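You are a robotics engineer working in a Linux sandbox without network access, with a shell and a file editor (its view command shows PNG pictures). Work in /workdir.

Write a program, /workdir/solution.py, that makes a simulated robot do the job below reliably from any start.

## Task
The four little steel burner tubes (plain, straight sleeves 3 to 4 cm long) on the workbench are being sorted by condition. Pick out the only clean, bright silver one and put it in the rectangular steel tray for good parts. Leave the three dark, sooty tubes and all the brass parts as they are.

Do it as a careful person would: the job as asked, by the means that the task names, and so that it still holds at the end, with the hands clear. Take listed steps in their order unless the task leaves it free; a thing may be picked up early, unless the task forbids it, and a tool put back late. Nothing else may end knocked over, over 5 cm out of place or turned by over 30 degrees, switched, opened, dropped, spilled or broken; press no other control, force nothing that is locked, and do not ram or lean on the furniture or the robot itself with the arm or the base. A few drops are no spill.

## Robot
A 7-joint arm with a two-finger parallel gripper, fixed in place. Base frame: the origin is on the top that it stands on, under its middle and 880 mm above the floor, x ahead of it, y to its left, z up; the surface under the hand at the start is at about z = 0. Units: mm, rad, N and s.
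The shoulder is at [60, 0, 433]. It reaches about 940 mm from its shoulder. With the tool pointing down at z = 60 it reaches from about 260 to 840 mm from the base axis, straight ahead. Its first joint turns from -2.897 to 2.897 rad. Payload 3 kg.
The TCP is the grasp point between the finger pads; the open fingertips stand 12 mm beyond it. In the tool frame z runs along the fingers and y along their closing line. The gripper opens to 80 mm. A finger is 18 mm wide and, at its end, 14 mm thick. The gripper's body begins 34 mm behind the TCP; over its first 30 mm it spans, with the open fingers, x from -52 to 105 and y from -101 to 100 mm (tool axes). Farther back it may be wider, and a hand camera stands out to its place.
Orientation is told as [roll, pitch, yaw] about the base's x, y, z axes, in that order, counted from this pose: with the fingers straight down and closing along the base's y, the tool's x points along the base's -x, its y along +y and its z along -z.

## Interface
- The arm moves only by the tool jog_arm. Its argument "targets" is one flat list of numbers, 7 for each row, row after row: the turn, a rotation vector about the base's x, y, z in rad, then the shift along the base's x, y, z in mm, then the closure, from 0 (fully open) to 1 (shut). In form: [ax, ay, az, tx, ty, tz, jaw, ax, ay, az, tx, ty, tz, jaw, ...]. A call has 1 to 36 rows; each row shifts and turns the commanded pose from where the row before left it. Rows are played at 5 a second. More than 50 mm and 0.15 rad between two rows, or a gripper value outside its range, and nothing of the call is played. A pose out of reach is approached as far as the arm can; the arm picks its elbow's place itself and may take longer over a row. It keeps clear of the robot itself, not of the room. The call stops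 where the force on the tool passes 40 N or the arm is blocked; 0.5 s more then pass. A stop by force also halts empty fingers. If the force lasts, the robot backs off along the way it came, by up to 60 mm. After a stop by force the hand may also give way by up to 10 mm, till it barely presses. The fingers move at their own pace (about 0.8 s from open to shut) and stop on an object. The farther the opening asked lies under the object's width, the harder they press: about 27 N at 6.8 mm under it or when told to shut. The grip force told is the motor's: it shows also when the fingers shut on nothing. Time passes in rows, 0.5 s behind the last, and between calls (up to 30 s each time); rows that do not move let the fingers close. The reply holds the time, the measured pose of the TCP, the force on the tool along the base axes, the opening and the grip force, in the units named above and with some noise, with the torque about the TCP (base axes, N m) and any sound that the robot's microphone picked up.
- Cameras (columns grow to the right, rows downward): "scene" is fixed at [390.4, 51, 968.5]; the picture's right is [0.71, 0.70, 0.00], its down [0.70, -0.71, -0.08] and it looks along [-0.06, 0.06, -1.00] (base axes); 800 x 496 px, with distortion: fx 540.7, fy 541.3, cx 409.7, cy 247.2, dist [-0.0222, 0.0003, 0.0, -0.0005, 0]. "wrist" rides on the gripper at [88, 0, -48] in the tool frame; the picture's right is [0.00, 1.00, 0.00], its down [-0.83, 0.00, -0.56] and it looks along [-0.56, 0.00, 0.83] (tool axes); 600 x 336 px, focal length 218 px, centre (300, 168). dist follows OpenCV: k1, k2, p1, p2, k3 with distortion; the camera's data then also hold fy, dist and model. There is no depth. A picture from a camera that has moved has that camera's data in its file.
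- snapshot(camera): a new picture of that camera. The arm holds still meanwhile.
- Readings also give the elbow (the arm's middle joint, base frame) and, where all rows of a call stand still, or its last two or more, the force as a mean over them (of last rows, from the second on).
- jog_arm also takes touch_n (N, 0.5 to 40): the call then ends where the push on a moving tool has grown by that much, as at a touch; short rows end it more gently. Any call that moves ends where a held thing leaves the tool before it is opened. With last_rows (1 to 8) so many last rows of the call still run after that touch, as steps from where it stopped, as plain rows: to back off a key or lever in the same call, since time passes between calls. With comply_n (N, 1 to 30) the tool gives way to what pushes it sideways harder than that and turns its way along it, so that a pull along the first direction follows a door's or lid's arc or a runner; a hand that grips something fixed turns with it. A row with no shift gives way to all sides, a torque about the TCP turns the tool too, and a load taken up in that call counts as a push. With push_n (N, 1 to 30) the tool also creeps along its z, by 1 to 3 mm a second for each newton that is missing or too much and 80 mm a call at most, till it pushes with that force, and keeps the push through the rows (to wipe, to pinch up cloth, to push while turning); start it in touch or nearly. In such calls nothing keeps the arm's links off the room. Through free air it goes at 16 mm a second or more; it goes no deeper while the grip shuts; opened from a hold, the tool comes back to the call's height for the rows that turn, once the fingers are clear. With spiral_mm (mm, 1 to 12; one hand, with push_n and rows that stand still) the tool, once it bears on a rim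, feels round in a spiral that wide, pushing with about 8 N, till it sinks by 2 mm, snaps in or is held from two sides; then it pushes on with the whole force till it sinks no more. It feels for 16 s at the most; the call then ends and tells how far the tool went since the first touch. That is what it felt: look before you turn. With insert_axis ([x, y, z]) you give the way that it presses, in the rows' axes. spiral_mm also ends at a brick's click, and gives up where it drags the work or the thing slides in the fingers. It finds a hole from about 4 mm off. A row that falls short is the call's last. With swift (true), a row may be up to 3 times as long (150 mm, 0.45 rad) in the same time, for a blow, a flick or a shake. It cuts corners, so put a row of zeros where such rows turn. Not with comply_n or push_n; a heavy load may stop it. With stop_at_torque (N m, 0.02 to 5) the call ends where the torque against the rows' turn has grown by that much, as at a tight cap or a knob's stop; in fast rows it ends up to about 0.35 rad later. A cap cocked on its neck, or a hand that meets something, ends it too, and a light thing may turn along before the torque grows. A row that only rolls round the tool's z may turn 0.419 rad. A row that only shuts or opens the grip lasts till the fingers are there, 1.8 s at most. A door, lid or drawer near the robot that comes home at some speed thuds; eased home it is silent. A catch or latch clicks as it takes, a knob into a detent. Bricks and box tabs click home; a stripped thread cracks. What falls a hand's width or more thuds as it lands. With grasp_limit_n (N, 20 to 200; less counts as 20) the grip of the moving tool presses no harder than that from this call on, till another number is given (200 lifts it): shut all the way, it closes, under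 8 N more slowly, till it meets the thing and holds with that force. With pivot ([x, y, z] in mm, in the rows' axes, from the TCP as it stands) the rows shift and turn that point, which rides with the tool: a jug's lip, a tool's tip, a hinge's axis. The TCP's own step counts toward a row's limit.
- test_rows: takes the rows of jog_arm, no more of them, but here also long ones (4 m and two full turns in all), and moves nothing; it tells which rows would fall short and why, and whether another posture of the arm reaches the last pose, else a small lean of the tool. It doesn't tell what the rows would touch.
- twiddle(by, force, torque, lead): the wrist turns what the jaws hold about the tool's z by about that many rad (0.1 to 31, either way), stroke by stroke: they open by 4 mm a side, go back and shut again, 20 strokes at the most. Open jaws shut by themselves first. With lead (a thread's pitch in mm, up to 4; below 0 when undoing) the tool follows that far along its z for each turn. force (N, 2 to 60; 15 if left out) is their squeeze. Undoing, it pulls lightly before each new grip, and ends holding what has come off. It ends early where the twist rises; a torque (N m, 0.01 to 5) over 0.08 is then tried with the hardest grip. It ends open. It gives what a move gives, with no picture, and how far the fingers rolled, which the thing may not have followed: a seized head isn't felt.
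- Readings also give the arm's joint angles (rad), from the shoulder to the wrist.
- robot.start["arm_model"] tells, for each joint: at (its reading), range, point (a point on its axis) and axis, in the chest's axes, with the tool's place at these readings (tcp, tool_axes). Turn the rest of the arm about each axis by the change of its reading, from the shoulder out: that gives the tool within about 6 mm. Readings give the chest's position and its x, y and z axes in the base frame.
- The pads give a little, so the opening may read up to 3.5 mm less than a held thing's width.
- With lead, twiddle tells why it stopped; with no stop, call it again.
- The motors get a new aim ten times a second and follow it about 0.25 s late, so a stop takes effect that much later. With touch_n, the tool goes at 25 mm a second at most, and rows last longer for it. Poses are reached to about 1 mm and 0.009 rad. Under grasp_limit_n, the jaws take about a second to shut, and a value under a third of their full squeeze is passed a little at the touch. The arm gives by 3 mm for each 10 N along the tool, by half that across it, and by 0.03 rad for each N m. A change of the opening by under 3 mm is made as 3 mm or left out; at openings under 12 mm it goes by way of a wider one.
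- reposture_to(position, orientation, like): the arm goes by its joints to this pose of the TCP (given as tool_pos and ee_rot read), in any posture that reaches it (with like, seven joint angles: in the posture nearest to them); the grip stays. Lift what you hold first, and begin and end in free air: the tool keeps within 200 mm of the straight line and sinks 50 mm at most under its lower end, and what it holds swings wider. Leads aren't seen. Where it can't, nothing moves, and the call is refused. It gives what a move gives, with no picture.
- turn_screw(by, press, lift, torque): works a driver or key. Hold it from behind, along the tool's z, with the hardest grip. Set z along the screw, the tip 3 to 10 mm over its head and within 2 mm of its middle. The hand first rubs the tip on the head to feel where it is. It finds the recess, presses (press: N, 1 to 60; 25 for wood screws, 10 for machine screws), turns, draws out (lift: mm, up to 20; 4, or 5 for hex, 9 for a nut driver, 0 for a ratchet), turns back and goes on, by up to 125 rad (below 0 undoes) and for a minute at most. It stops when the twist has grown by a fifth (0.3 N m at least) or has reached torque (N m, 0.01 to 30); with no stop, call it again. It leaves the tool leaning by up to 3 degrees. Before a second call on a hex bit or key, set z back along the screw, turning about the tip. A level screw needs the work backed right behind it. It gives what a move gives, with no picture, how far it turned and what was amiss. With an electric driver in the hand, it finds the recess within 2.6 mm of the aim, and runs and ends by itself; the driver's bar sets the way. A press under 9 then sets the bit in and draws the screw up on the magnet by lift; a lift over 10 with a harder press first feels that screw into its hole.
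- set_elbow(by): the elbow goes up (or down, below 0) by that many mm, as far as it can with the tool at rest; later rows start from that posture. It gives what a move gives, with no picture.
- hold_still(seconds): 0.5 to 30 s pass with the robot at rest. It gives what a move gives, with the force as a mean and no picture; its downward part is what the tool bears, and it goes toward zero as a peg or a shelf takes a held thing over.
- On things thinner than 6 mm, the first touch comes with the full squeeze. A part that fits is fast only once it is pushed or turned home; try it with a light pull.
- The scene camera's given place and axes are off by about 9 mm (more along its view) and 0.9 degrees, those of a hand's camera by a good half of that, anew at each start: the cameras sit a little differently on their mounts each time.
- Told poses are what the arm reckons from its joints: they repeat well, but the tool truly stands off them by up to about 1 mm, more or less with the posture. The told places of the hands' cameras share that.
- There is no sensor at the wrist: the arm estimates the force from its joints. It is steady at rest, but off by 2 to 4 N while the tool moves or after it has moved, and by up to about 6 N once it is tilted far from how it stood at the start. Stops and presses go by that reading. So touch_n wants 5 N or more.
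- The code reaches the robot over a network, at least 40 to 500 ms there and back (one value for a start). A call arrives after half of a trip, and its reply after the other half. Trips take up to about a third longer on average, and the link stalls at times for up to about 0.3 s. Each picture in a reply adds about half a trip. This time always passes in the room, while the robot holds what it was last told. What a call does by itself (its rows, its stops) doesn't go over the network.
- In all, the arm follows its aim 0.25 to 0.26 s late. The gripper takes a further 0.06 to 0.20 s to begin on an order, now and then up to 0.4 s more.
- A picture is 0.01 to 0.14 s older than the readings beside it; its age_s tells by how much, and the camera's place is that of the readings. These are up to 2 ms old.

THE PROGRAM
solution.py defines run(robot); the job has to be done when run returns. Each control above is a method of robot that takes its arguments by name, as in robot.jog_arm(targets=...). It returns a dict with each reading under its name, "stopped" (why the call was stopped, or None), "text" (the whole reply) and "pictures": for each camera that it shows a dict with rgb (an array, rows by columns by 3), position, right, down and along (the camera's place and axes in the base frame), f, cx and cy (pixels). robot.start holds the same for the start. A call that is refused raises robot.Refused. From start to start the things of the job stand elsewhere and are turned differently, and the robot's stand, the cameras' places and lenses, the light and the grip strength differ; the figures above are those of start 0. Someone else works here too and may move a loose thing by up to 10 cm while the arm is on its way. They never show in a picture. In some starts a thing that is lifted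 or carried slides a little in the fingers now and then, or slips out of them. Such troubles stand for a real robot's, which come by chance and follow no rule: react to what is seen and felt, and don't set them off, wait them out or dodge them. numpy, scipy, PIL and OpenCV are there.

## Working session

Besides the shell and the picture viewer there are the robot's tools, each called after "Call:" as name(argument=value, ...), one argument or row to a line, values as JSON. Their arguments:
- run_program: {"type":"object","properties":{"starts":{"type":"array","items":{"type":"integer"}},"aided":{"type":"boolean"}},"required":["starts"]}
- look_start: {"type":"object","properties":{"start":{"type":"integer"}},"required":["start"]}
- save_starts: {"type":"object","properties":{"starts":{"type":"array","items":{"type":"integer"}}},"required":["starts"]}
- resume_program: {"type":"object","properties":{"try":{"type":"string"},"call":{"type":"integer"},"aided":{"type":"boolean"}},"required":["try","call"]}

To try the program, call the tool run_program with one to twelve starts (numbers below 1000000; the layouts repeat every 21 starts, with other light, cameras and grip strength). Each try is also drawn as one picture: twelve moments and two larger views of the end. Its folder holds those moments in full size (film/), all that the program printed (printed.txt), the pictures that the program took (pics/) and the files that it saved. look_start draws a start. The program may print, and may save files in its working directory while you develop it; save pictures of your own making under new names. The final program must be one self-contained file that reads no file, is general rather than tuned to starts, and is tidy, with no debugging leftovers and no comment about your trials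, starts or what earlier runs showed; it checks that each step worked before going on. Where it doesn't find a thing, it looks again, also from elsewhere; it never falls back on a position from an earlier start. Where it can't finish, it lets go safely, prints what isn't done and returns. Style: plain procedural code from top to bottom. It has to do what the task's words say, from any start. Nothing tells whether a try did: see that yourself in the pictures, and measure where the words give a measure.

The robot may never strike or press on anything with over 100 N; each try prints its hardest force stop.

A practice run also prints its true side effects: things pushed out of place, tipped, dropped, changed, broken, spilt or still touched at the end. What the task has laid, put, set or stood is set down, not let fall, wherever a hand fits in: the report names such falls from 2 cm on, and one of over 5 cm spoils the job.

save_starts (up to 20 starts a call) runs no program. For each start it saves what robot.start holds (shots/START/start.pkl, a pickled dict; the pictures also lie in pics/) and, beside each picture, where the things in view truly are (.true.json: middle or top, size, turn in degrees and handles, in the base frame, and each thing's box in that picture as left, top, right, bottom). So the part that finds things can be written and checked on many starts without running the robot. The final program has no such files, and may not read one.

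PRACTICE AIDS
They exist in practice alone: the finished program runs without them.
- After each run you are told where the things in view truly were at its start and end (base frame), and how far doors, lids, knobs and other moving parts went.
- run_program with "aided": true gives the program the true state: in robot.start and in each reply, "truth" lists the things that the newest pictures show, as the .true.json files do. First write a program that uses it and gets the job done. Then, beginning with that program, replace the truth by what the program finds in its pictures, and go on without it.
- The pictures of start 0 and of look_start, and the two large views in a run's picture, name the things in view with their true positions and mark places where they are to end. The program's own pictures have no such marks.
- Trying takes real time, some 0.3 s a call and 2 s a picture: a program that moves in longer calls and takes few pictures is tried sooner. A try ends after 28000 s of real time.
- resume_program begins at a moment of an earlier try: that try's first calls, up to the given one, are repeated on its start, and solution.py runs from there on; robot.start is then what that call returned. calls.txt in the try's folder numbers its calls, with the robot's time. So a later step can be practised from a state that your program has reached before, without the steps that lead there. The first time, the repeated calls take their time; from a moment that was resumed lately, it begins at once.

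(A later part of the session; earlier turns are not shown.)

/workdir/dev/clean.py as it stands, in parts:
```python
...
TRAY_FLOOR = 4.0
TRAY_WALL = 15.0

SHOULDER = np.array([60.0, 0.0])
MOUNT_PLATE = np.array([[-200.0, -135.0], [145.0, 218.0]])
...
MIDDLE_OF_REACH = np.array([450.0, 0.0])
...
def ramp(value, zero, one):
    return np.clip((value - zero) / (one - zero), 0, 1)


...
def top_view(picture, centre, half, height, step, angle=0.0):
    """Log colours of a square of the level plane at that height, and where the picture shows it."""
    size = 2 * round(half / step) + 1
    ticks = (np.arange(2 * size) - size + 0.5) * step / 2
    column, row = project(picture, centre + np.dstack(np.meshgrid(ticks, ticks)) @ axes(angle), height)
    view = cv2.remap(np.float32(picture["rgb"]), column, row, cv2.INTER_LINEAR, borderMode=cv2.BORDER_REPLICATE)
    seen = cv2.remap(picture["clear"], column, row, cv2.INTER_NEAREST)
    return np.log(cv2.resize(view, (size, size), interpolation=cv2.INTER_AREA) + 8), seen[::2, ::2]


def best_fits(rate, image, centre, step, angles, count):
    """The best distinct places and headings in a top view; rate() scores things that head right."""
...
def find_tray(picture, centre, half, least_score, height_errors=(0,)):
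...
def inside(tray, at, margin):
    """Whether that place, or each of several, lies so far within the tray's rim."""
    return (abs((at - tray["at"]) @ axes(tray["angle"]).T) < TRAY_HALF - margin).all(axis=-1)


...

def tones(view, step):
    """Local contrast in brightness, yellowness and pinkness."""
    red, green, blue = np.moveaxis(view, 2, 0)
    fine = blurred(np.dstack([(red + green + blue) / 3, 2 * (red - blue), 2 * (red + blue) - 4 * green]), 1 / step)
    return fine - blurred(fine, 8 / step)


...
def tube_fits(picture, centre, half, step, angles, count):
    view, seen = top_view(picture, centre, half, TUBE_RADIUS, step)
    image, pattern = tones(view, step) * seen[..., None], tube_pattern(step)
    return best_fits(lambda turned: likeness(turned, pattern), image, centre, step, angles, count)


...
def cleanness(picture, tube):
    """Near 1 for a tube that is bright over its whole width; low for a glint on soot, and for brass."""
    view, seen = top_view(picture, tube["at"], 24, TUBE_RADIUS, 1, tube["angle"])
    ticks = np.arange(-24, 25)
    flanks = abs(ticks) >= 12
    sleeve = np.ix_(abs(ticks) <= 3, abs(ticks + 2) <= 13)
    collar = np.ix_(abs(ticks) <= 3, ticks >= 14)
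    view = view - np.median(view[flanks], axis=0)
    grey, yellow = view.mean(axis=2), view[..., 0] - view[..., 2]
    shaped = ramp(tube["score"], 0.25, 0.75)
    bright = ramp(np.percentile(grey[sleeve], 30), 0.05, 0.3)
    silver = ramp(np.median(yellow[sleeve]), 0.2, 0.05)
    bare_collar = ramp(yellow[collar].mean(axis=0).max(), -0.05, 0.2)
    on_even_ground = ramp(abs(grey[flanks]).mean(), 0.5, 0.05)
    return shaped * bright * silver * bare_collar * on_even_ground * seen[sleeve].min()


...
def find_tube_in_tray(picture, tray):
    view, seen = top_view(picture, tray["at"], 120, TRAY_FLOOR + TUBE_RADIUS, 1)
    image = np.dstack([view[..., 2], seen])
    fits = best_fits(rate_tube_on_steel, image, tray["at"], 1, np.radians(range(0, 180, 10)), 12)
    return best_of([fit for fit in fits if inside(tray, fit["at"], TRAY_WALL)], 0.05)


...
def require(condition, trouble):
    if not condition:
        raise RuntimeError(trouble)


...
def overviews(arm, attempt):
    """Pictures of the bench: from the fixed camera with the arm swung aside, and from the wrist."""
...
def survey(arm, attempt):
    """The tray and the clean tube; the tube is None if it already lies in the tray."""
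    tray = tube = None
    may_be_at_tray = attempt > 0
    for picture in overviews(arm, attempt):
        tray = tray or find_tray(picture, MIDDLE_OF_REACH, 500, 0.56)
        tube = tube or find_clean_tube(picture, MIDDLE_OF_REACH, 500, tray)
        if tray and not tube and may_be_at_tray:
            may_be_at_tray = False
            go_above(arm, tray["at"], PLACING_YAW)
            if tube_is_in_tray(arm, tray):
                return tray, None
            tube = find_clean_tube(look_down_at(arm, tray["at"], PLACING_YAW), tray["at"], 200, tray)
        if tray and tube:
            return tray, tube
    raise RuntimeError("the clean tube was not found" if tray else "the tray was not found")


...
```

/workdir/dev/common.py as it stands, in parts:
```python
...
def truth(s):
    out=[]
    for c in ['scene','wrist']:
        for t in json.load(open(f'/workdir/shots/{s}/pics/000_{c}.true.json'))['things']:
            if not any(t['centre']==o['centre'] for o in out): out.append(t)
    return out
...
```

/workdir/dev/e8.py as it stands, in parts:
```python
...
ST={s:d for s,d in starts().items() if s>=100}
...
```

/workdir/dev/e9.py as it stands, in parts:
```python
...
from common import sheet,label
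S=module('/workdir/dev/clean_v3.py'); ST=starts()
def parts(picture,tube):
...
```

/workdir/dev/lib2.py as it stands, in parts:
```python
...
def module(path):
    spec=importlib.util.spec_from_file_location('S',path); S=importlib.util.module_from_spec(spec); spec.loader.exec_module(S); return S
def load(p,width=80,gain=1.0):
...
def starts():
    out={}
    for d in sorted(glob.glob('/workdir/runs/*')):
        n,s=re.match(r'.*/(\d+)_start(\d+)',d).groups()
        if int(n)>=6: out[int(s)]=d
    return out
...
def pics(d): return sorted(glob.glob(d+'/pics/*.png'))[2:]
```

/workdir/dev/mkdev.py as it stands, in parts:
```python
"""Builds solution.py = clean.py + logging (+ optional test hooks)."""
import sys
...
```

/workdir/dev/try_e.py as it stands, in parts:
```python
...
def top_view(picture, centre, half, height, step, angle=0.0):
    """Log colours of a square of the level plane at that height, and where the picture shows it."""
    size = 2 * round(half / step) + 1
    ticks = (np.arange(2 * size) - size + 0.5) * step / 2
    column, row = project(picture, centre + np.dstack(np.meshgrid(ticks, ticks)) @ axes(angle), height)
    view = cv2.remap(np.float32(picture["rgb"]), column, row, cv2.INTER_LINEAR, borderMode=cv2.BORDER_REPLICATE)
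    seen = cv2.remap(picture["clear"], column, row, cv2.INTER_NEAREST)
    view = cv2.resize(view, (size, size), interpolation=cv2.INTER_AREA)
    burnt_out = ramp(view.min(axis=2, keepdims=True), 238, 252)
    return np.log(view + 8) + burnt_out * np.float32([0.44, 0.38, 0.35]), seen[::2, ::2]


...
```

```bash
cd /workdir/dev && python3 - <<'EOF'
src=open('clean_v3.py').read()
old='''    return np.log(cv2.resize(view, (size, size), interpolation=cv2.INTER_AREA) + 8), seen[::2, ::2]
'''
new='''    view = cv2.resize(view, (size, size), interpolation=cv2.INTER_AREA)
    return np.log(view + 8) + BEYOND_WHITE * ramp(view.min(axis=2, keepdims=True), 242, 254), seen[::2, ::2]
'''
src=src.replace(old,new)
src=src.replace('''TRAY_WALL = 15.0
''','''TRAY_WALL = 15.0
BEYOND_WHITE = np.float32([0.55, 0.48, 0.45])  # log colour by which a burnt-out pixel is brighter than it reads
''')
open('clean.py','w').write(src)
EOF
cat > e10.py <<'EOF'
from lib2 import *
from multiprocessing import Pool
S=module('/workdir/dev/clean.py'); ST=starts()
def score(p,tray):
    view, seen = S.top_view(p, tray["at"], 120, 10, 1)
    fits = S.best_fits(S.rate_tube_on_steel, np.dstack([view[..., 2], seen]), tray["at"], 1, np.radians(range(0, 180, 10)), 12)
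    return max([f['score'] for f in fits if S.inside(tray,f['at'],15)]+[0])
def f(j):
    s,g=j; p=load(pics(ST[s])[0],gain=g)
    tr=np.array([t for t in truth(s%21) if 'tray' in t['name']][0]['centre'][:2],float)
    t=S.find_tray(p,tr,200,0.56)
    return score(p,t) if t else -1
if __name__=='__main__':
  for g in (1,1.3,1.7):
    R=Pool(2).map(f,[(s,g) for s in ST]); print('empty tray, scene, gain',g,*[f'{x:.3f}({s})' for x,s in sorted(zip(R,ST))[::-1][:8]],'min',min(R))
EOF
python3 e10.py; python3 e8.py clean.py 1,1.7 sct
```

```text
empty tray, scene, gain 1 0.000(120) 0.000(119) 0.000(118) 0.000(117) 0.000(116) 0.000(115) 0.000(114) 0.000(113) min 0
empty tray, scene, gain 1.3 0.068(114) 0.000(120) 0.000(119) 0.000(118) 0.000(117) 0.000(116) 0.000(115) 0.000(113) min 0
empty tray, scene, gain 1.7 0.175(118) 0.000(120) 0.000(119) 0.000(117) 0.000(116) 0.000(115) 0.000(114) 0.000(113) min 0
gain 1.0
  scene tray   median 0.84 worst 0.74(113) 0.75(111) 0.78(117) 0.78(112) 0.79(105) 0.80(120) 0.80(116)
  scene tube   median 1.00 worst 0.81(113) 0.92(117) 0.96(115) 0.97(107) 0.98(109) 0.98(120) 0.98(116)
  scene false  median 0.13 worst 0.24(104) 0.20(115) 0.18(116) 0.18(118) 0.18(119) 0.17(105) 0.16(114)
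  close tube   median 0.97 worst 0.74(106) 0.81(120) 0.83(120) 0.83(116) 0.85(118) 0.86(101) 0.86(116)
  close best   median 0.99 worst 0.89(116) 0.91(120) 0.96(102) 0.97(107) 0.97(108) 0.97(117) 0.97(109)
  close false  median 0.10 worst 0.16(100) 0.15(102) 0.15(108) 0.15(106) 0.14(104) 0.14(102) 0.14(111)
  last look    median 0.50 worst 0.44(108) 0.45(117) 0.45(102) 0.45(100) 0.46(101) 0.46(116) 0.47(107)
  low tray     median 0.48 worst 0.36(101) 0.36(107) 0.37(106) 0.39(119) 0.39(103) 0.39(100) 0.39(102)
  end tray     median 0.86 worst 0.76(112) 0.78(102) 0.78(106) 0.81(114) 0.81(100) 0.83(109) 0.83(103)
  end tube     median 0.52 worst 0.28(111) 0.29(118) 0.29(116) 0.29(107) 0.35(106) 0.38(109) 0.40(104)
gain 1.7
  scene tray   median 0.85 worst 0.77(120) 0.77(111) 0.78(113) 0.79(112) 0.79(116) 0.81(105) 0.81(103)
  scene tube   median 0.97 worst 0.76(113) 0.82(107) 0.82(117) 0.84(114) 0.87(116) 0.92(109) 0.93(104)
  scene false  median 0.21 worst 0.30(104) 0.30(111) 0.27(115) 0.24(119) 0.23(112) 0.23(106) 0.22(110)
  close tube   median 0.88 worst 0.39(120) 0.46(107) 0.46(116) 0.49(120) 0.49(116) 0.49(102) 0.50(102)
  close best   median 0.91 worst 0.55(120) 0.58(102) 0.64(108) 0.76(116) 0.88(117) 0.88(110) 0.88(107)
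  close false  median 0.12 worst 0.19(108) 0.19(107) 0.18(103) 0.18(100) 0.18(100) 0.17(111) 0.16(102)
  last look    median 0.48 worst 0.39(108) 0.43(117) 0.43(116) 0.43(100) 0.44(107) 0.45(120) 0.45(102)
  low tray     median 0.45 worst 0.36(101) 0.37(106) 0.37(107) 0.37(119) 0.38(120) 0.39(100) 0.39(103)
  end tray     median 0.85 worst 0.59(114) 0.64(112) 0.65(109) 0.73(116) 0.75(104) 0.78(106) 0.82(119)
  end tube     median 0.10 worst 0.00(101) 0.00(102) 0.00(103) 0.00(105) 0.00(107) 0.00(108) 0.00(120)
```

```bash
cd /workdir/dev && python3 - <<'EOF'
src=open('clean_v3.py').read()
def sub(old,new):
    global src
    assert src.count(old)==1,old
    src=src.replace(old,new)
sub('''def tones(view, step):
''','''def unclipped(view):
    """Log colours in which burnt-out pixels count as brighter than they read."""
    burnt_out = ramp(view.min(axis=2, keepdims=True), 5.52, 5.57)
    return view + burnt_out * np.float32([0.55, 0.48, 0.45])


def tones(view, step):
''')
sub('''image, pattern = tones(view, step) * seen''','''image, pattern = tones(unclipped(view), step) * seen''')
sub('''    view = view - np.median(view[flanks], axis=0)
''','''    view = unclipped(view)
    view -= np.median(view[flanks], axis=0)
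''')
sub('''    tray = tube = None
    may_be_at_tray = attempt > 0
    for picture in overviews(arm, attempt):
        tray = tray or find_tray(picture, MIDDLE_OF_REACH, 500, 0.56)
''','''    tray = tube = glimpse = None
    may_be_at_tray = attempt > 0
    for picture in overviews(arm, attempt):
        tray = tray or find_tray(picture, MIDDLE_OF_REACH, 500, 0.56)
''')
sub('''            may_be_at_tray = False
''','''            may_be_at_tray = False
            glimpse = find_tube_in_tray(picture, tray)  # from afar; counts only if the tube is nowhere else
''')
sub('''    raise RuntimeError("the clean tube was not found" if tray else "the tray was not found")
''','''    require(glimpse, "the clean tube was not found" if tray else "the tray was not found")
    return tray, None
''')
open('clean.py','w').write(src)
EOF
diff clean_v3.py clean.py; python3 e10.py; python3 e8.py clean.py 1,1.7 c; cat mkdev.py | head -40
```

```text
176a177,182
> def unclipped(view):
>     """Log colours in which burnt-out pixels count as brighter than they read."""
>     burnt_out = ramp(view.min(axis=2, keepdims=True), 5.52, 5.57)
>     return view + burnt_out * np.float32([0.55, 0.48, 0.45])
> 
> 
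208c214
<     image, pattern = tones(view, step) * seen[..., None], tube_pattern(step)
---
>     image, pattern = tones(unclipped(view), step) * seen[..., None], tube_pattern(step)
223c229,230
<     view = view - np.median(view[flanks], axis=0)
---
>     view = unclipped(view)
>     view -= np.median(view[flanks], axis=0)
409c416
<     tray = tube = None
---
>     tray = tube = glimpse = None
415a423
>             glimpse = find_tube_in_tray(picture, tray)  # from afar; counts only if the tube is nowhere else
422c430,431
<     raise RuntimeError("the clean tube was not found" if tray else "the tray was not found")
---
>     require(glimpse, "the clean tube was not found" if tray else "the tray was not found")
>     return tray, None
empty tray, scene, gain 1 0.000(120) 0.000(119) 0.000(118) 0.000(117) 0.000(116) 0.000(115) 0.000(114) 0.000(113) min 0
empty tray, scene, gain 1.3 0.000(120) 0.000(119) 0.000(118) 0.000(117) 0.000(116) 0.000(115) 0.000(114) 0.000(113) min 0
empty tray, scene, gain 1.7 0.000(120) 0.000(119) 0.000(118) 0.000(117) 0.000(116) 0.000(115) 0.000(114) 0.000(113) min 0
gain 1.0
  close tube   median 0.97 worst 0.74(106) 0.81(120) 0.83(120) 0.83(116) 0.85(118) 0.86(101) 0.86(116)
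  close best   median 0.99 worst 0.89(116) 0.91(120) 0.96(102) 0.97(107) 0.97(108) 0.97(117) 0.97(109)
  close false  median 0.10 worst 0.16(100) 0.15(102) 0.15(106) 0.14(108) 0.14(104) 0.14(102) 0.14(111)
  last look    median 0.50 worst 0.44(108) 0.45(117) 0.45(102) 0.45(100) 0.46(101) 0.46(116) 0.47(107)
gain 1.7
  close tube   median 0.87 worst 0.39(120) 0.46(107) 0.47(116) 0.49(120) 0.49(116) 0.49(102) 0.50(102)
  close best   median 0.91 worst 0.55(120) 0.58(102) 0.64(108) 0.76(116) 0.87(117) 0.87(110) 0.88(107)
  close false  median 0.12 worst 0.19(108) 0.19(107) 0.18(103) 0.18(100) 0.18(100) 0.17(111) 0.16(102)
  last look    median 0.48 worst 0.39(108) 0.43(117) 0.43(116) 0.43(100) 0.44(107) 0.45(120) 0.45(102)
"""Builds solution.py = clean.py + logging (+ optional test hooks)."""
import sys
s=open('/workdir/dev/clean.py').read()
s+='''

# ---- dev logging
import pickle as _pk
_LOG=[]
def _wrap(name):
    f=globals()[name]
    def g(*a,**k):
        r=f(*a,**k)
        if name=='best_of': _LOG.append(dict(tag='best',least=a[1],fits=sorted(a[0],key=lambda x:-x['score'])[:3]))
        elif name=='look': _LOG.append(dict(tag='look',cam=a[1],p=dict(r,clear=np.uint8(r['clear'])),tool=a[0]['reading']['tool_pos'],err=a[0]['camera_error']))
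        elif name in('move','set_jaws'): _LOG.append(dict(tag=name,args=a[1:],ok=r,r={x:y for x,y in a[0]['reading'].items() if x not in('pictures','truth')}))
        elif name=='refit_tube':
            if a[0]['position'][2]<140: _LOG.append(dict(tag='refit',r=r,was=a[1]))
        else: _LOG.append(dict(tag=name,r=r))
        return r
    globals()[name]=g
for _n in ['best_of','look','move','set_jaws','refit_tube','inspect_tube','choose_grasp','choose_way_out','feel_down','carry_over_tray','survey']: _wrap(_n)
_run=run
def _before(robot): pass
def run(robot):
    try: _before(robot); _run(robot)
    finally: _pk.dump(_LOG,open('log.pkl','wb'))
'''
for f in sys.argv[1:]: s+=open(f).read()
open('/workdir/solution.py','w').write(s)
```

```bash
cd /workdir/dev && cat > h_bright.py <<'EOF'

_plain_look=look
def look(arm,camera):
    p=_plain_look(arm,camera)
    if camera=='wrist': p['rgb']=np.uint8(np.clip(np.asarray(p['rgb'])*1.7,0,255))
    return p
_plain_in=find_tube_in_tray
def find_tube_in_tray(picture,tray):
    r=_plain_in(picture,tray); print('in tray from z',round(picture['position'][2]),r and (r['at'].round(),round(r['score'],2))); return r
EOF
python3 mkdev.py h_bright.py; sed -i 's/Pool(8)/Pool(2)/' e5.py; timeout 570 python3 e5.py
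```

```text
scene 32 true min [0.81 0.89 0.93 0.94] false max [0.21 0.21 0.21 0.23 0.24 0.24]
close 94 true min [0.84 0.84 0.88 0.88] false max [0.15 0.15 0.15 0.16 0.18 0.18]
[('010', 2, 11, (0.34), (262, 128))]
('008', 0) s330T:1.00(0.77)/0.11 w201:0.91(0.76)/0.11 w200:0.97(0.74)/0.09
('008', 1) s330T:1.00(0.84)/0.09 w200:0.95(0.73)/0.02 w200:0.95(0.72)/0.04
('008', 3) s330T:0.68(0.64)/0.07 w200:1.00(0.80)/0.03 w200T:0.79(0.67)/0.01
('009', 11) s329T:1.00(0.78)/0.20 w199T:0.85(0.68)/0.07 w201:1.00(0.76)/0.18 w330:0.97(0.74)/0.19 w331:0.66(0.69)/0.15 w329T:0.81(0.65)/0.20 w330T:0.83(0.67)/0.08
('010', 1) s330T:0.92(0.71)/0.09 w200T:0.97(0.78)/0.10 w200T:0.41(0.76)/0.05 w330:-1.00(0.00)/0.25 w330:-1.00(0.00)/0.10 w330:0.32(0.55)/0.19 w330:0.00(0.32)/0.11 w200T:1.00(0.76)/0.19 w200T:0.61(0.55)/0.05
('010', 2) s331T:0.13(0.54)/0.13 w200T:0.84(0.67)/0.08 w200T:0.61(0.68)/0.06 w329:0.00(0.50)/0.24 w330:0.31(0.52)/0.11 w331T:0.43(0.63)/0.17 w329T:0.52(0.54)/0.34 w201:-1.00(0.00)/0.17
('010', 3) s329T:0.59(0.54)/0.09 w200:0.67(0.59)/0.06 w200T:1.00(0.78)/0.02
('010', 11) s330T:1.00(0.81)/0.15 w200T:0.85(0.68)/0.32 w199:0.92(0.71)/0.11
('010', 16) s330T:0.99(0.74)/0.14 w200:0.97(0.75)/0.01 w200T:0.65(0.62)/0.02
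```

Call:
run_program(
  starts=[102,108,120,114],
)

```text
start 102: the program ran to its end; ended at 109 s after 53 calls; force stops 0; side effects: none; picture: runs/017_start102/film.png
truly, at the start (base frame, mm): burner tube middle [276.0, 256.0, 6.0], turned 164.0 degrees; steel parts tray middle [396.0, 4.0, 11.0], turned -102.0 degrees; clamp lever middle [558.0, 260.0, 210.0], turned to 0.0 degrees (shut 0.0, open 90.0); clamp ram middle [580.0, 240.0, 170.0], slid to 0.0 (shut 0.0, open 32.0); sealing pad middle [580.0, 240.0, 103.0], slid to -0.0 (shut 0.0, open 13.0); hand pump middle [680.0, 230.0, 123.0], slid to -0.0 (shut 0.0, open 40.0); burner tube middle [370.0, 211.0, 6.0], turned 0.0 degrees; gauge needle middle [658.0, 298.0, 103.0], turned to -0.0 degrees (shut 0.0, open 275.0); short burner tube middle [380.0, 268.0, 7.0], turned 40.0 degrees; vent button middle [635.0, 220.0, 32.0], slid to -0.0 (shut 0.0, open 4.0); burner tube middle [263.0, 180.0, 6.0], turned 20.0 degrees; short domed cap middle [279.0, 304.0, 20.0], turned 0.0 degrees; knurled ring nut middle [221.0, 258.0, 4.0], turned 0.0 degrees; knurled ring nut middle [223.0, 276.0, 4.0], turned 0.0 degrees; knurled ring nut middle [206.0, 259.0, 4.0], turned 0.0 degrees; knurled ring nut middle [220.0, 292.0, 4.0], turned 0.0 degrees
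truly, at the end (base frame, mm): burner tube middle [394.0, -5.0, 10.0], turned -180.0 degrees; steel parts tray middle [396.0, 4.0, 11.0], turned -102.0 degrees; clamp lever middle [558.0, 260.0, 210.0], turned to 0.0 degrees (shut 0.0, open 90.0); clamp ram middle [580.0, 240.0, 170.0], slid to 0.0 (shut 0.0, open 32.0); sealing pad middle [580.0, 240.0, 103.0], slid to -0.0 (shut 0.0, open 13.0); hand pump middle [680.0, 230.0, 123.0], slid to -0.0 (shut 0.0, open 40.0); vent button middle [635.0, 220.0, 32.0], slid to -0.0 (shut 0.0, open 4.0); burner tube middle [370.0, 211.0, 6.0], turned 0.0 degrees; short burner tube middle [380.0, 268.0, 7.0], turned 40.0 degrees; lid of the wax tin middle [770.0, 180.0, 20.0], turned 0.0 degrees; tin of wax middle [770.0, 180.0, 11.0], turned 0.0 degrees; short domed cap middle [279.0, 304.0, 20.0], turned 0.0 degrees; second second small parts cabinet drawer middle [592.0, 593.0, 175.0], slid to 0.0 (shut 0.0, open 125.0); second left small parts cabinet drawer middle [494.0, 593.0, 175.0], slid to 0.0 (shut 0.0, open 125.0); burner tube middle [263.0, 180.0, 6.0], turned 20.0 degrees; domed cap middle [268.0, 334.0, 24.0], turned 0.0 degrees
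truly, parts that move: clamp lever turns from 0 (shut) to 90 (open) degrees: 0 at the start, 0 to 0 on the way, 0 at the end; clamp ram slides from 0 (shut) to 32 (open) mm: 0 at the start, 0 to 0 on the way, 0 at the end; sealing pad slides from 0 (shut) to 13 (open) mm: -0 at the start, -0 to -0 on the way, -0 at the end; hand pump slides from 0 (shut) to 40 (open) mm: -0 at the start, -0 to -0 on the way, -0 at the end; gauge needle turns from 0 (shut) to 275 (open) degrees: -0 at the start, -0 to -0 on the way, -0 at the end; vent button slides from 0 (shut) to 4 (open) mm: -0 at the start, -0 to -0 on the way, -0 at the end; brass wire wheel turns from 0 (shut) to 360 (open) degrees: 0 at the start, 0 to 0 on the way, 0 at the end; second second small parts cabinet drawer slides from 0 (shut) to 125 (open) mm: 0 at the start, 0 to 0 on the way, 0 at the end
in tray from z 249 None
in tray from z 249 None
Attempt 1: the tube was not seen in the tray.
in tray from z 864 (array([399.,  -9.]), 0.34)
in tray from z 249 None
in tray from z 250 None
Done: the clean tube lies in the tray.

start 108: the program ran to its end; ended at 108 s after 53 calls; force stops 0; side effects: none; picture: runs/017_start108/film.png
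truly, at the start (base frame, mm): burner tube middle [226.0, 256.0, 6.0], turned 164.0 degrees; steel parts tray middle [468.0, 13.0, 11.0], turned 65.0 degrees; clamp ram middle [530.0, 240.0, 170.0], slid to 0.0 (shut 0.0, open 32.0); clamp lever middle [508.0, 260.0, 210.0], turned to 0.0 degrees (shut 0.0, open 90.0); sealing pad middle [530.0, 240.0, 103.0], slid to -0.0 (shut 0.0, open 13.0); hand pump middle [630.0, 230.0, 123.0], slid to -0.0 (shut 0.0, open 40.0); vent button middle [585.0, 220.0, 32.0], slid to -0.0 (shut 0.0, open 4.0); burner tube middle [320.0, 211.0, 6.0], turned 0.0 degrees; gauge needle middle [608.0, 298.0, 103.0], turned to -0.0 degrees (shut 0.0, open 275.0); lid of the wax tin middle [720.0, 180.0, 20.0], turned 0.0 degrees
truly, at the end (base frame, mm): burner tube middle [470.0, 10.0, 10.0], turned -172.0 degrees; steel parts tray middle [468.0, 13.0, 11.0], turned 65.0 degrees; clamp lever middle [508.0, 260.0, 210.0], turned to 0.0 degrees (shut 0.0, open 90.0); clamp ram middle [530.0, 240.0, 170.0], slid to 0.0 (shut 0.0, open 32.0); hand pump middle [630.0, 230.0, 123.0], slid to -0.0 (shut 0.0, open 40.0); sealing pad middle [530.0, 240.0, 103.0], slid to -0.0 (shut 0.0, open 13.0); vent button middle [585.0, 220.0, 32.0], slid to -0.0 (shut 0.0, open 4.0); lid of the wax tin middle [720.0, 180.0, 20.0], turned 0.0 degrees; brass wire wheel middle [810.0, 330.0, 135.0], turned to 0.0 degrees (shut 0.0, open 360.0); tin of wax middle [720.0, 180.0, 11.0], turned 0.0 degrees; burner tube middle [320.0, 211.0, 6.0], turned 0.0 degrees; short burner tube middle [330.0, 268.0, 7.0], turned 40.0 degrees; second second small parts cabinet drawer middle [542.0, 593.0, 175.0], slid to 0.0 (shut 0.0, open 125.0); second third small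 parts cabinet drawer middle [639.0, 593.0, 175.0], slid to 0.0 (shut 0.0, open 125.0); nut middle [528.0, 577.0, 89.0], turned -138.0 degrees
truly, parts that move: clamp ram slides from 0 (shut) to 32 (open) mm: 0 at the start, 0 to 0 on the way, 0 at the end; clamp lever turns from 0 (shut) to 90 (open) degrees: 0 at the start, 0 to 0 on the way, 0 at the end; sealing pad slides from 0 (shut) to 13 (open) mm: -0 at the start, -0 to -0 on the way, -0 at the end; hand pump slides from 0 (shut) to 40 (open) mm: -0 at the start, -0 to -0 on the way, -0 at the end; vent button slides from 0 (shut) to 4 (open) mm: -0 at the start, -0 to -0 on the way, -0 at the end; gauge needle turns from 0 (shut) to 275 (open) degrees: -0 at the start, -0 to -0 on the way, -0 at the end; brass wire wheel turns from 0 (shut) to 360 (open) degrees: 0 at the start, 0 to 0 on the way, 0 at the end; second second small parts cabinet drawer slides from 0 (shut) to 125 (open) mm: 0 at the start, 0 to 0 on the way, 0 at the end
in tray from z 249 None
in tray from z 250 None
Attempt 1: the tube was not seen in the tray.
in tray from z 935 (array([469.,  10.]), 0.24)
in tray from z 250 None
in tray from z 248 None
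Done: the clean tube lies in the tray.

start 120: the program ran to its end; ended at 102 s after 53 calls; force stops 0; side effects: none; picture: runs/017_start120/film.png
truly, at the start (base frame, mm): burner tube middle [276.0, 206.0, 6.0], turned 164.0 degrees; steel parts tray middle [475.0, -11.0, 11.0], turned 101.0 degrees; clamp lever middle [558.0, 210.0, 210.0], turned to 0.0 degrees (shut 0.0, open 90.0); clamp ram middle [580.0, 190.0, 170.0], slid to 0.0 (shut 0.0, open 32.0); sealing pad middle [580.0, 190.0, 103.0], slid to -0.0 (shut 0.0, open 13.0); hand pump middle [680.0, 180.0, 123.0], slid to -0.0 (shut 0.0, open 40.0); vent button middle [635.0, 170.0, 32.0], slid to -0.0 (shut 0.0, open 4.0); burner tube middle [370.0, 161.0, 6.0], turned 0.0 degrees; short burner tube middle [380.0, 218.0, 7.0], turned 40.0 degrees; lid of the wax tin middle [770.0, 130.0, 20.0], turned 0.0 degrees; tin of wax middle [770.0, 130.0, 11.0], turned 0.0 degrees; burner tube middle [263.0, 130.0, 6.0], turned 20.0 degrees; short domed cap middle [279.0, 254.0, 20.0], turned 0.0 degrees; domed cap middle [268.0, 284.0, 24.0], turned 0.0 degrees; knurled ring nut middle [221.0, 208.0, 4.0], turned 0.0 degrees; knurled ring nut middle [223.0, 226.0, 4.0], turned 0.0 degrees
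truly, at the end (base frame, mm): burner tube middle [475.0, -13.0, 10.0], turned -180.0 degrees; steel parts tray middle [475.0, -11.0, 11.0], turned 101.0 degrees; clamp lever middle [558.0, 210.0, 210.0], turned to 0.0 degrees (shut 0.0, open 90.0); clamp ram middle [580.0, 190.0, 170.0], slid to 0.0 (shut 0.0, open 32.0); sealing pad middle [580.0, 190.0, 103.0], slid to -0.0 (shut 0.0, open 13.0); hand pump middle [680.0, 180.0, 123.0], slid to -0.0 (shut 0.0, open 40.0); top second small parts cabinet drawer middle [592.0, 543.0, 248.0], slid to 0.0 (shut 0.0, open 125.0); short burner tube middle [380.0, 218.0, 7.0], turned 40.0 degrees; burner tube middle [370.0, 161.0, 6.0], turned 0.0 degrees; second second small parts cabinet drawer middle [592.0, 543.0, 175.0], slid to 0.0 (shut 0.0, open 125.0); second left small parts cabinet drawer middle [494.0, 543.0, 175.0], slid to 0.0 (shut 0.0, open 125.0); top third small parts cabinet drawer middle [688.0, 543.0, 248.0], slid to 0.0 (shut 0.0, open 125.0); lid of the wax tin middle [770.0, 130.0, 20.0], turned 0.0 degrees; tin of wax middle [770.0, 130.0, 11.0], turned 0.0 degrees; second third small parts cabinet drawer middle [688.0, 543.0, 175.0], slid to 0.0 (shut 0.0, open 125.0); short domed cap middle [279.0, 254.0, 20.0], turned 0.0 degrees
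truly, parts that move: clamp lever turns from 0 (shut) to 90 (open) degrees: 0 at the start, 0 to 0 on the way, 0 at the end; clamp ram slides from 0 (shut) to 32 (open) mm: 0 at the start, 0 to 0 on the way, 0 at the end; sealing pad slides from 0 (shut) to 13 (open) mm: -0 at the start, -0 to -0 on the way, -0 at the end; hand pump slides from 0 (shut) to 40 (open) mm: -0 at the start, -0 to -0 on the way, -0 at the end; vent button slides from 0 (shut) to 4 (open) mm: -0 at the start, -0 to -0 on the way, -0 at the end; gauge needle turns from 0 (shut) to 275 (open) degrees: -0 at the start, -0 to -0 on the way, -0 at the end; top left small parts cabinet drawer slides from 0 (shut) to 125 (open) mm: 0 at the start, 0 to 0 on the way, 0 at the end; brass wire wheel turns from 0 (shut) to 360 (open) degrees: 0 at the start, 0 to 0 on the way, 0 at the end
in tray from z 249 None
in tray from z 249 None
Attempt 1: the tube was not seen in the tray.
in tray from z 882 (array([470.,   3.]), 0.35)
in tray from z 249 None
in tray from z 249 None
Done: the clean tube lies in the tray.

start 114: the program ran to its end; ended at 91 s after 43 calls; force stops 0; side effects: none; picture: runs/017_start114/film.png
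truly, at the start (base frame, mm): burner tube middle [276.0, 206.0, 6.0], turned 164.0 degrees; steel parts tray middle [553.0, -29.0, 11.0], turned -10.0 degrees; clamp lever middle [558.0, 210.0, 210.0], turned to 0.0 degrees (shut 0.0, open 90.0); top left small parts cabinet drawer middle [495.0, 543.0, 248.0], slid to 0.0 (shut 0.0, open 125.0); clamp ram middle [580.0, 190.0, 170.0], slid to 0.0 (shut 0.0, open 32.0); second left small parts cabinet drawer middle [495.0, 543.0, 175.0], slid to 0.0 (shut 0.0, open 125.0); top second small parts cabinet drawer middle [592.0, 543.0, 248.0], slid to 0.0 (shut 0.0, open 125.0); second second small parts cabinet drawer middle [592.0, 543.0, 175.0], slid to 0.0 (shut 0.0, open 125.0); sealing pad middle [580.0, 190.0, 103.0], slid to -0.0 (shut 0.0, open 13.0); third left small parts cabinet drawer middle [495.0, 543.0, 102.0], slid to 0.0 (shut 0.0, open 125.0); 19 mm spanner middle [263.0, 606.0, 399.0], turned -102.0 degrees; top third small parts cabinet drawer middle [689.0, 543.0, 248.0], slid to 0.0 (shut 0.0, open 125.0); third second small parts cabinet drawer middle [592.0, 543.0, 102.0], slid to 0.0 (shut 0.0, open 125.0); short burner tube middle [380.0, 218.0, 7.0], turned 40.0 degrees; second third small parts cabinet drawer middle [689.0, 543.0, 175.0], slid to 0.0 (shut 0.0, open 125.0); hand pump middle [680.0, 180.0, 123.0], slid to -0.0 (shut 0.0, open 40.0)
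truly, at the end (base frame, mm): burner tube middle [549.0, -31.0, 10.0], turned 180.0 degrees; steel parts tray middle [553.0, -29.0, 11.0], turned -10.0 degrees; clamp ram middle [580.0, 190.0, 170.0], slid to 0.0 (shut 0.0, open 32.0); clamp lever middle [558.0, 210.0, 210.0], turned to 0.0 degrees (shut 0.0, open 90.0); sealing pad middle [580.0, 190.0, 103.0], slid to -0.0 (shut 0.0, open 13.0); hand pump middle [680.0, 180.0, 123.0], slid to -0.0 (shut 0.0, open 40.0); vent button middle [635.0, 170.0, 32.0], slid to -0.0 (shut 0.0, open 4.0); gauge needle middle [658.0, 248.0, 103.0], turned to -0.0 degrees (shut 0.0, open 275.0); lid of the wax tin middle [770.0, 130.0, 20.0], turned 0.0 degrees; burner tube middle [370.0, 161.0, 6.0], turned 0.0 degrees; tin of wax middle [770.0, 130.0, 11.0], turned 0.0 degrees; short burner tube middle [380.0, 218.0, 7.0], turned 40.0 degrees; burner tube middle [263.0, 130.0, 6.0], turned 20.0 degrees; short domed cap middle [279.0, 254.0, 20.0], turned 0.0 degrees; brass wire wheel middle [860.0, 280.0, 135.0], turned to 0.0 degrees (shut 0.0, open 360.0)
truly, parts that move: clamp lever turns from 0 (shut) to 90 (open) degrees: 0 at the start, 0 to 0 on the way, 0 at the end; top left small parts cabinet drawer slides from 0 (shut) to 125 (open) mm: 0 at the start, 0 to 0 on the way, 0 at the end; clamp ram slides from 0 (shut) to 32 (open) mm: 0 at the start, 0 to 0 on the way, 0 at the end; second left small parts cabinet drawer slides from 0 (shut) to 125 (open) mm: 0 at the start, 0 to 0 on the way, 0 at the end; top second small parts cabinet drawer slides from 0 (shut) to 125 (open) mm: 0 at the start, 0 to 0 on the way, 0 at the end; second second small parts cabinet drawer slides from 0 (shut) to 125 (open) mm: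 0 at the start, 0 to 0 on the way, 0 at the end; sealing pad slides from 0 (shut) to 13 (open) mm: -0 at the start, -0 to -0 on the way, -0 at the end; third left small parts cabinet drawer slides from 0 (shut) to 125 (open) mm: 0 at the start, 0 to 0 on the way, 0 at the end
in tray from z 249 None
in tray from z 249 None
Attempt 1: the tube was not seen in the tray.
in tray from z 967 (array([559., -30.]), 0.11)
in tray from z 249 None
in tray from z 249 (array([547., -30.]), 0.07)
Done: the clean tube lies in the tray.
```

```bash
cd /workdir && cp dev/clean.py solution.py && python3 -m py_compile solution.py && grep -nE "open\(|pickle|truth|_LOG|import " solution.py; sed -n 412,432p solution.py
```

```text
8:import contextlib
9:import itertools
11:import cv2
12:import numpy as np
13:from scipy.spatial.transform import Rotation


def survey(arm, attempt):
    """The tray and the clean tube; the tube is None if it already lies in the tray."""
    tray = tube = glimpse = None
    may_be_at_tray = attempt > 0
    for picture in overviews(arm, attempt):
        tray = tray or find_tray(picture, MIDDLE_OF_REACH, 500, 0.56)
        tube = tube or find_clean_tube(picture, MIDDLE_OF_REACH, 500, tray)
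        if tray and not tube and may_be_at_tray:
            may_be_at_tray = False
            glimpse = find_tube_in_tray(picture, tray)  # from afar; counts only if the tube is nowhere else
            go_above(arm, tray["at"], PLACING_YAW)
            if tube_is_in_tray(arm, tray):
                return tray, None
            tube = find_clean_tube(look_down_at(arm, tray["at"], PLACING_YAW), tray["at"], 200, tray)
        if tray and tube:
            return tray, tube
    require(glimpse, "the clean tube was not found" if tray else "the tray was not found")
    return tray, None
```

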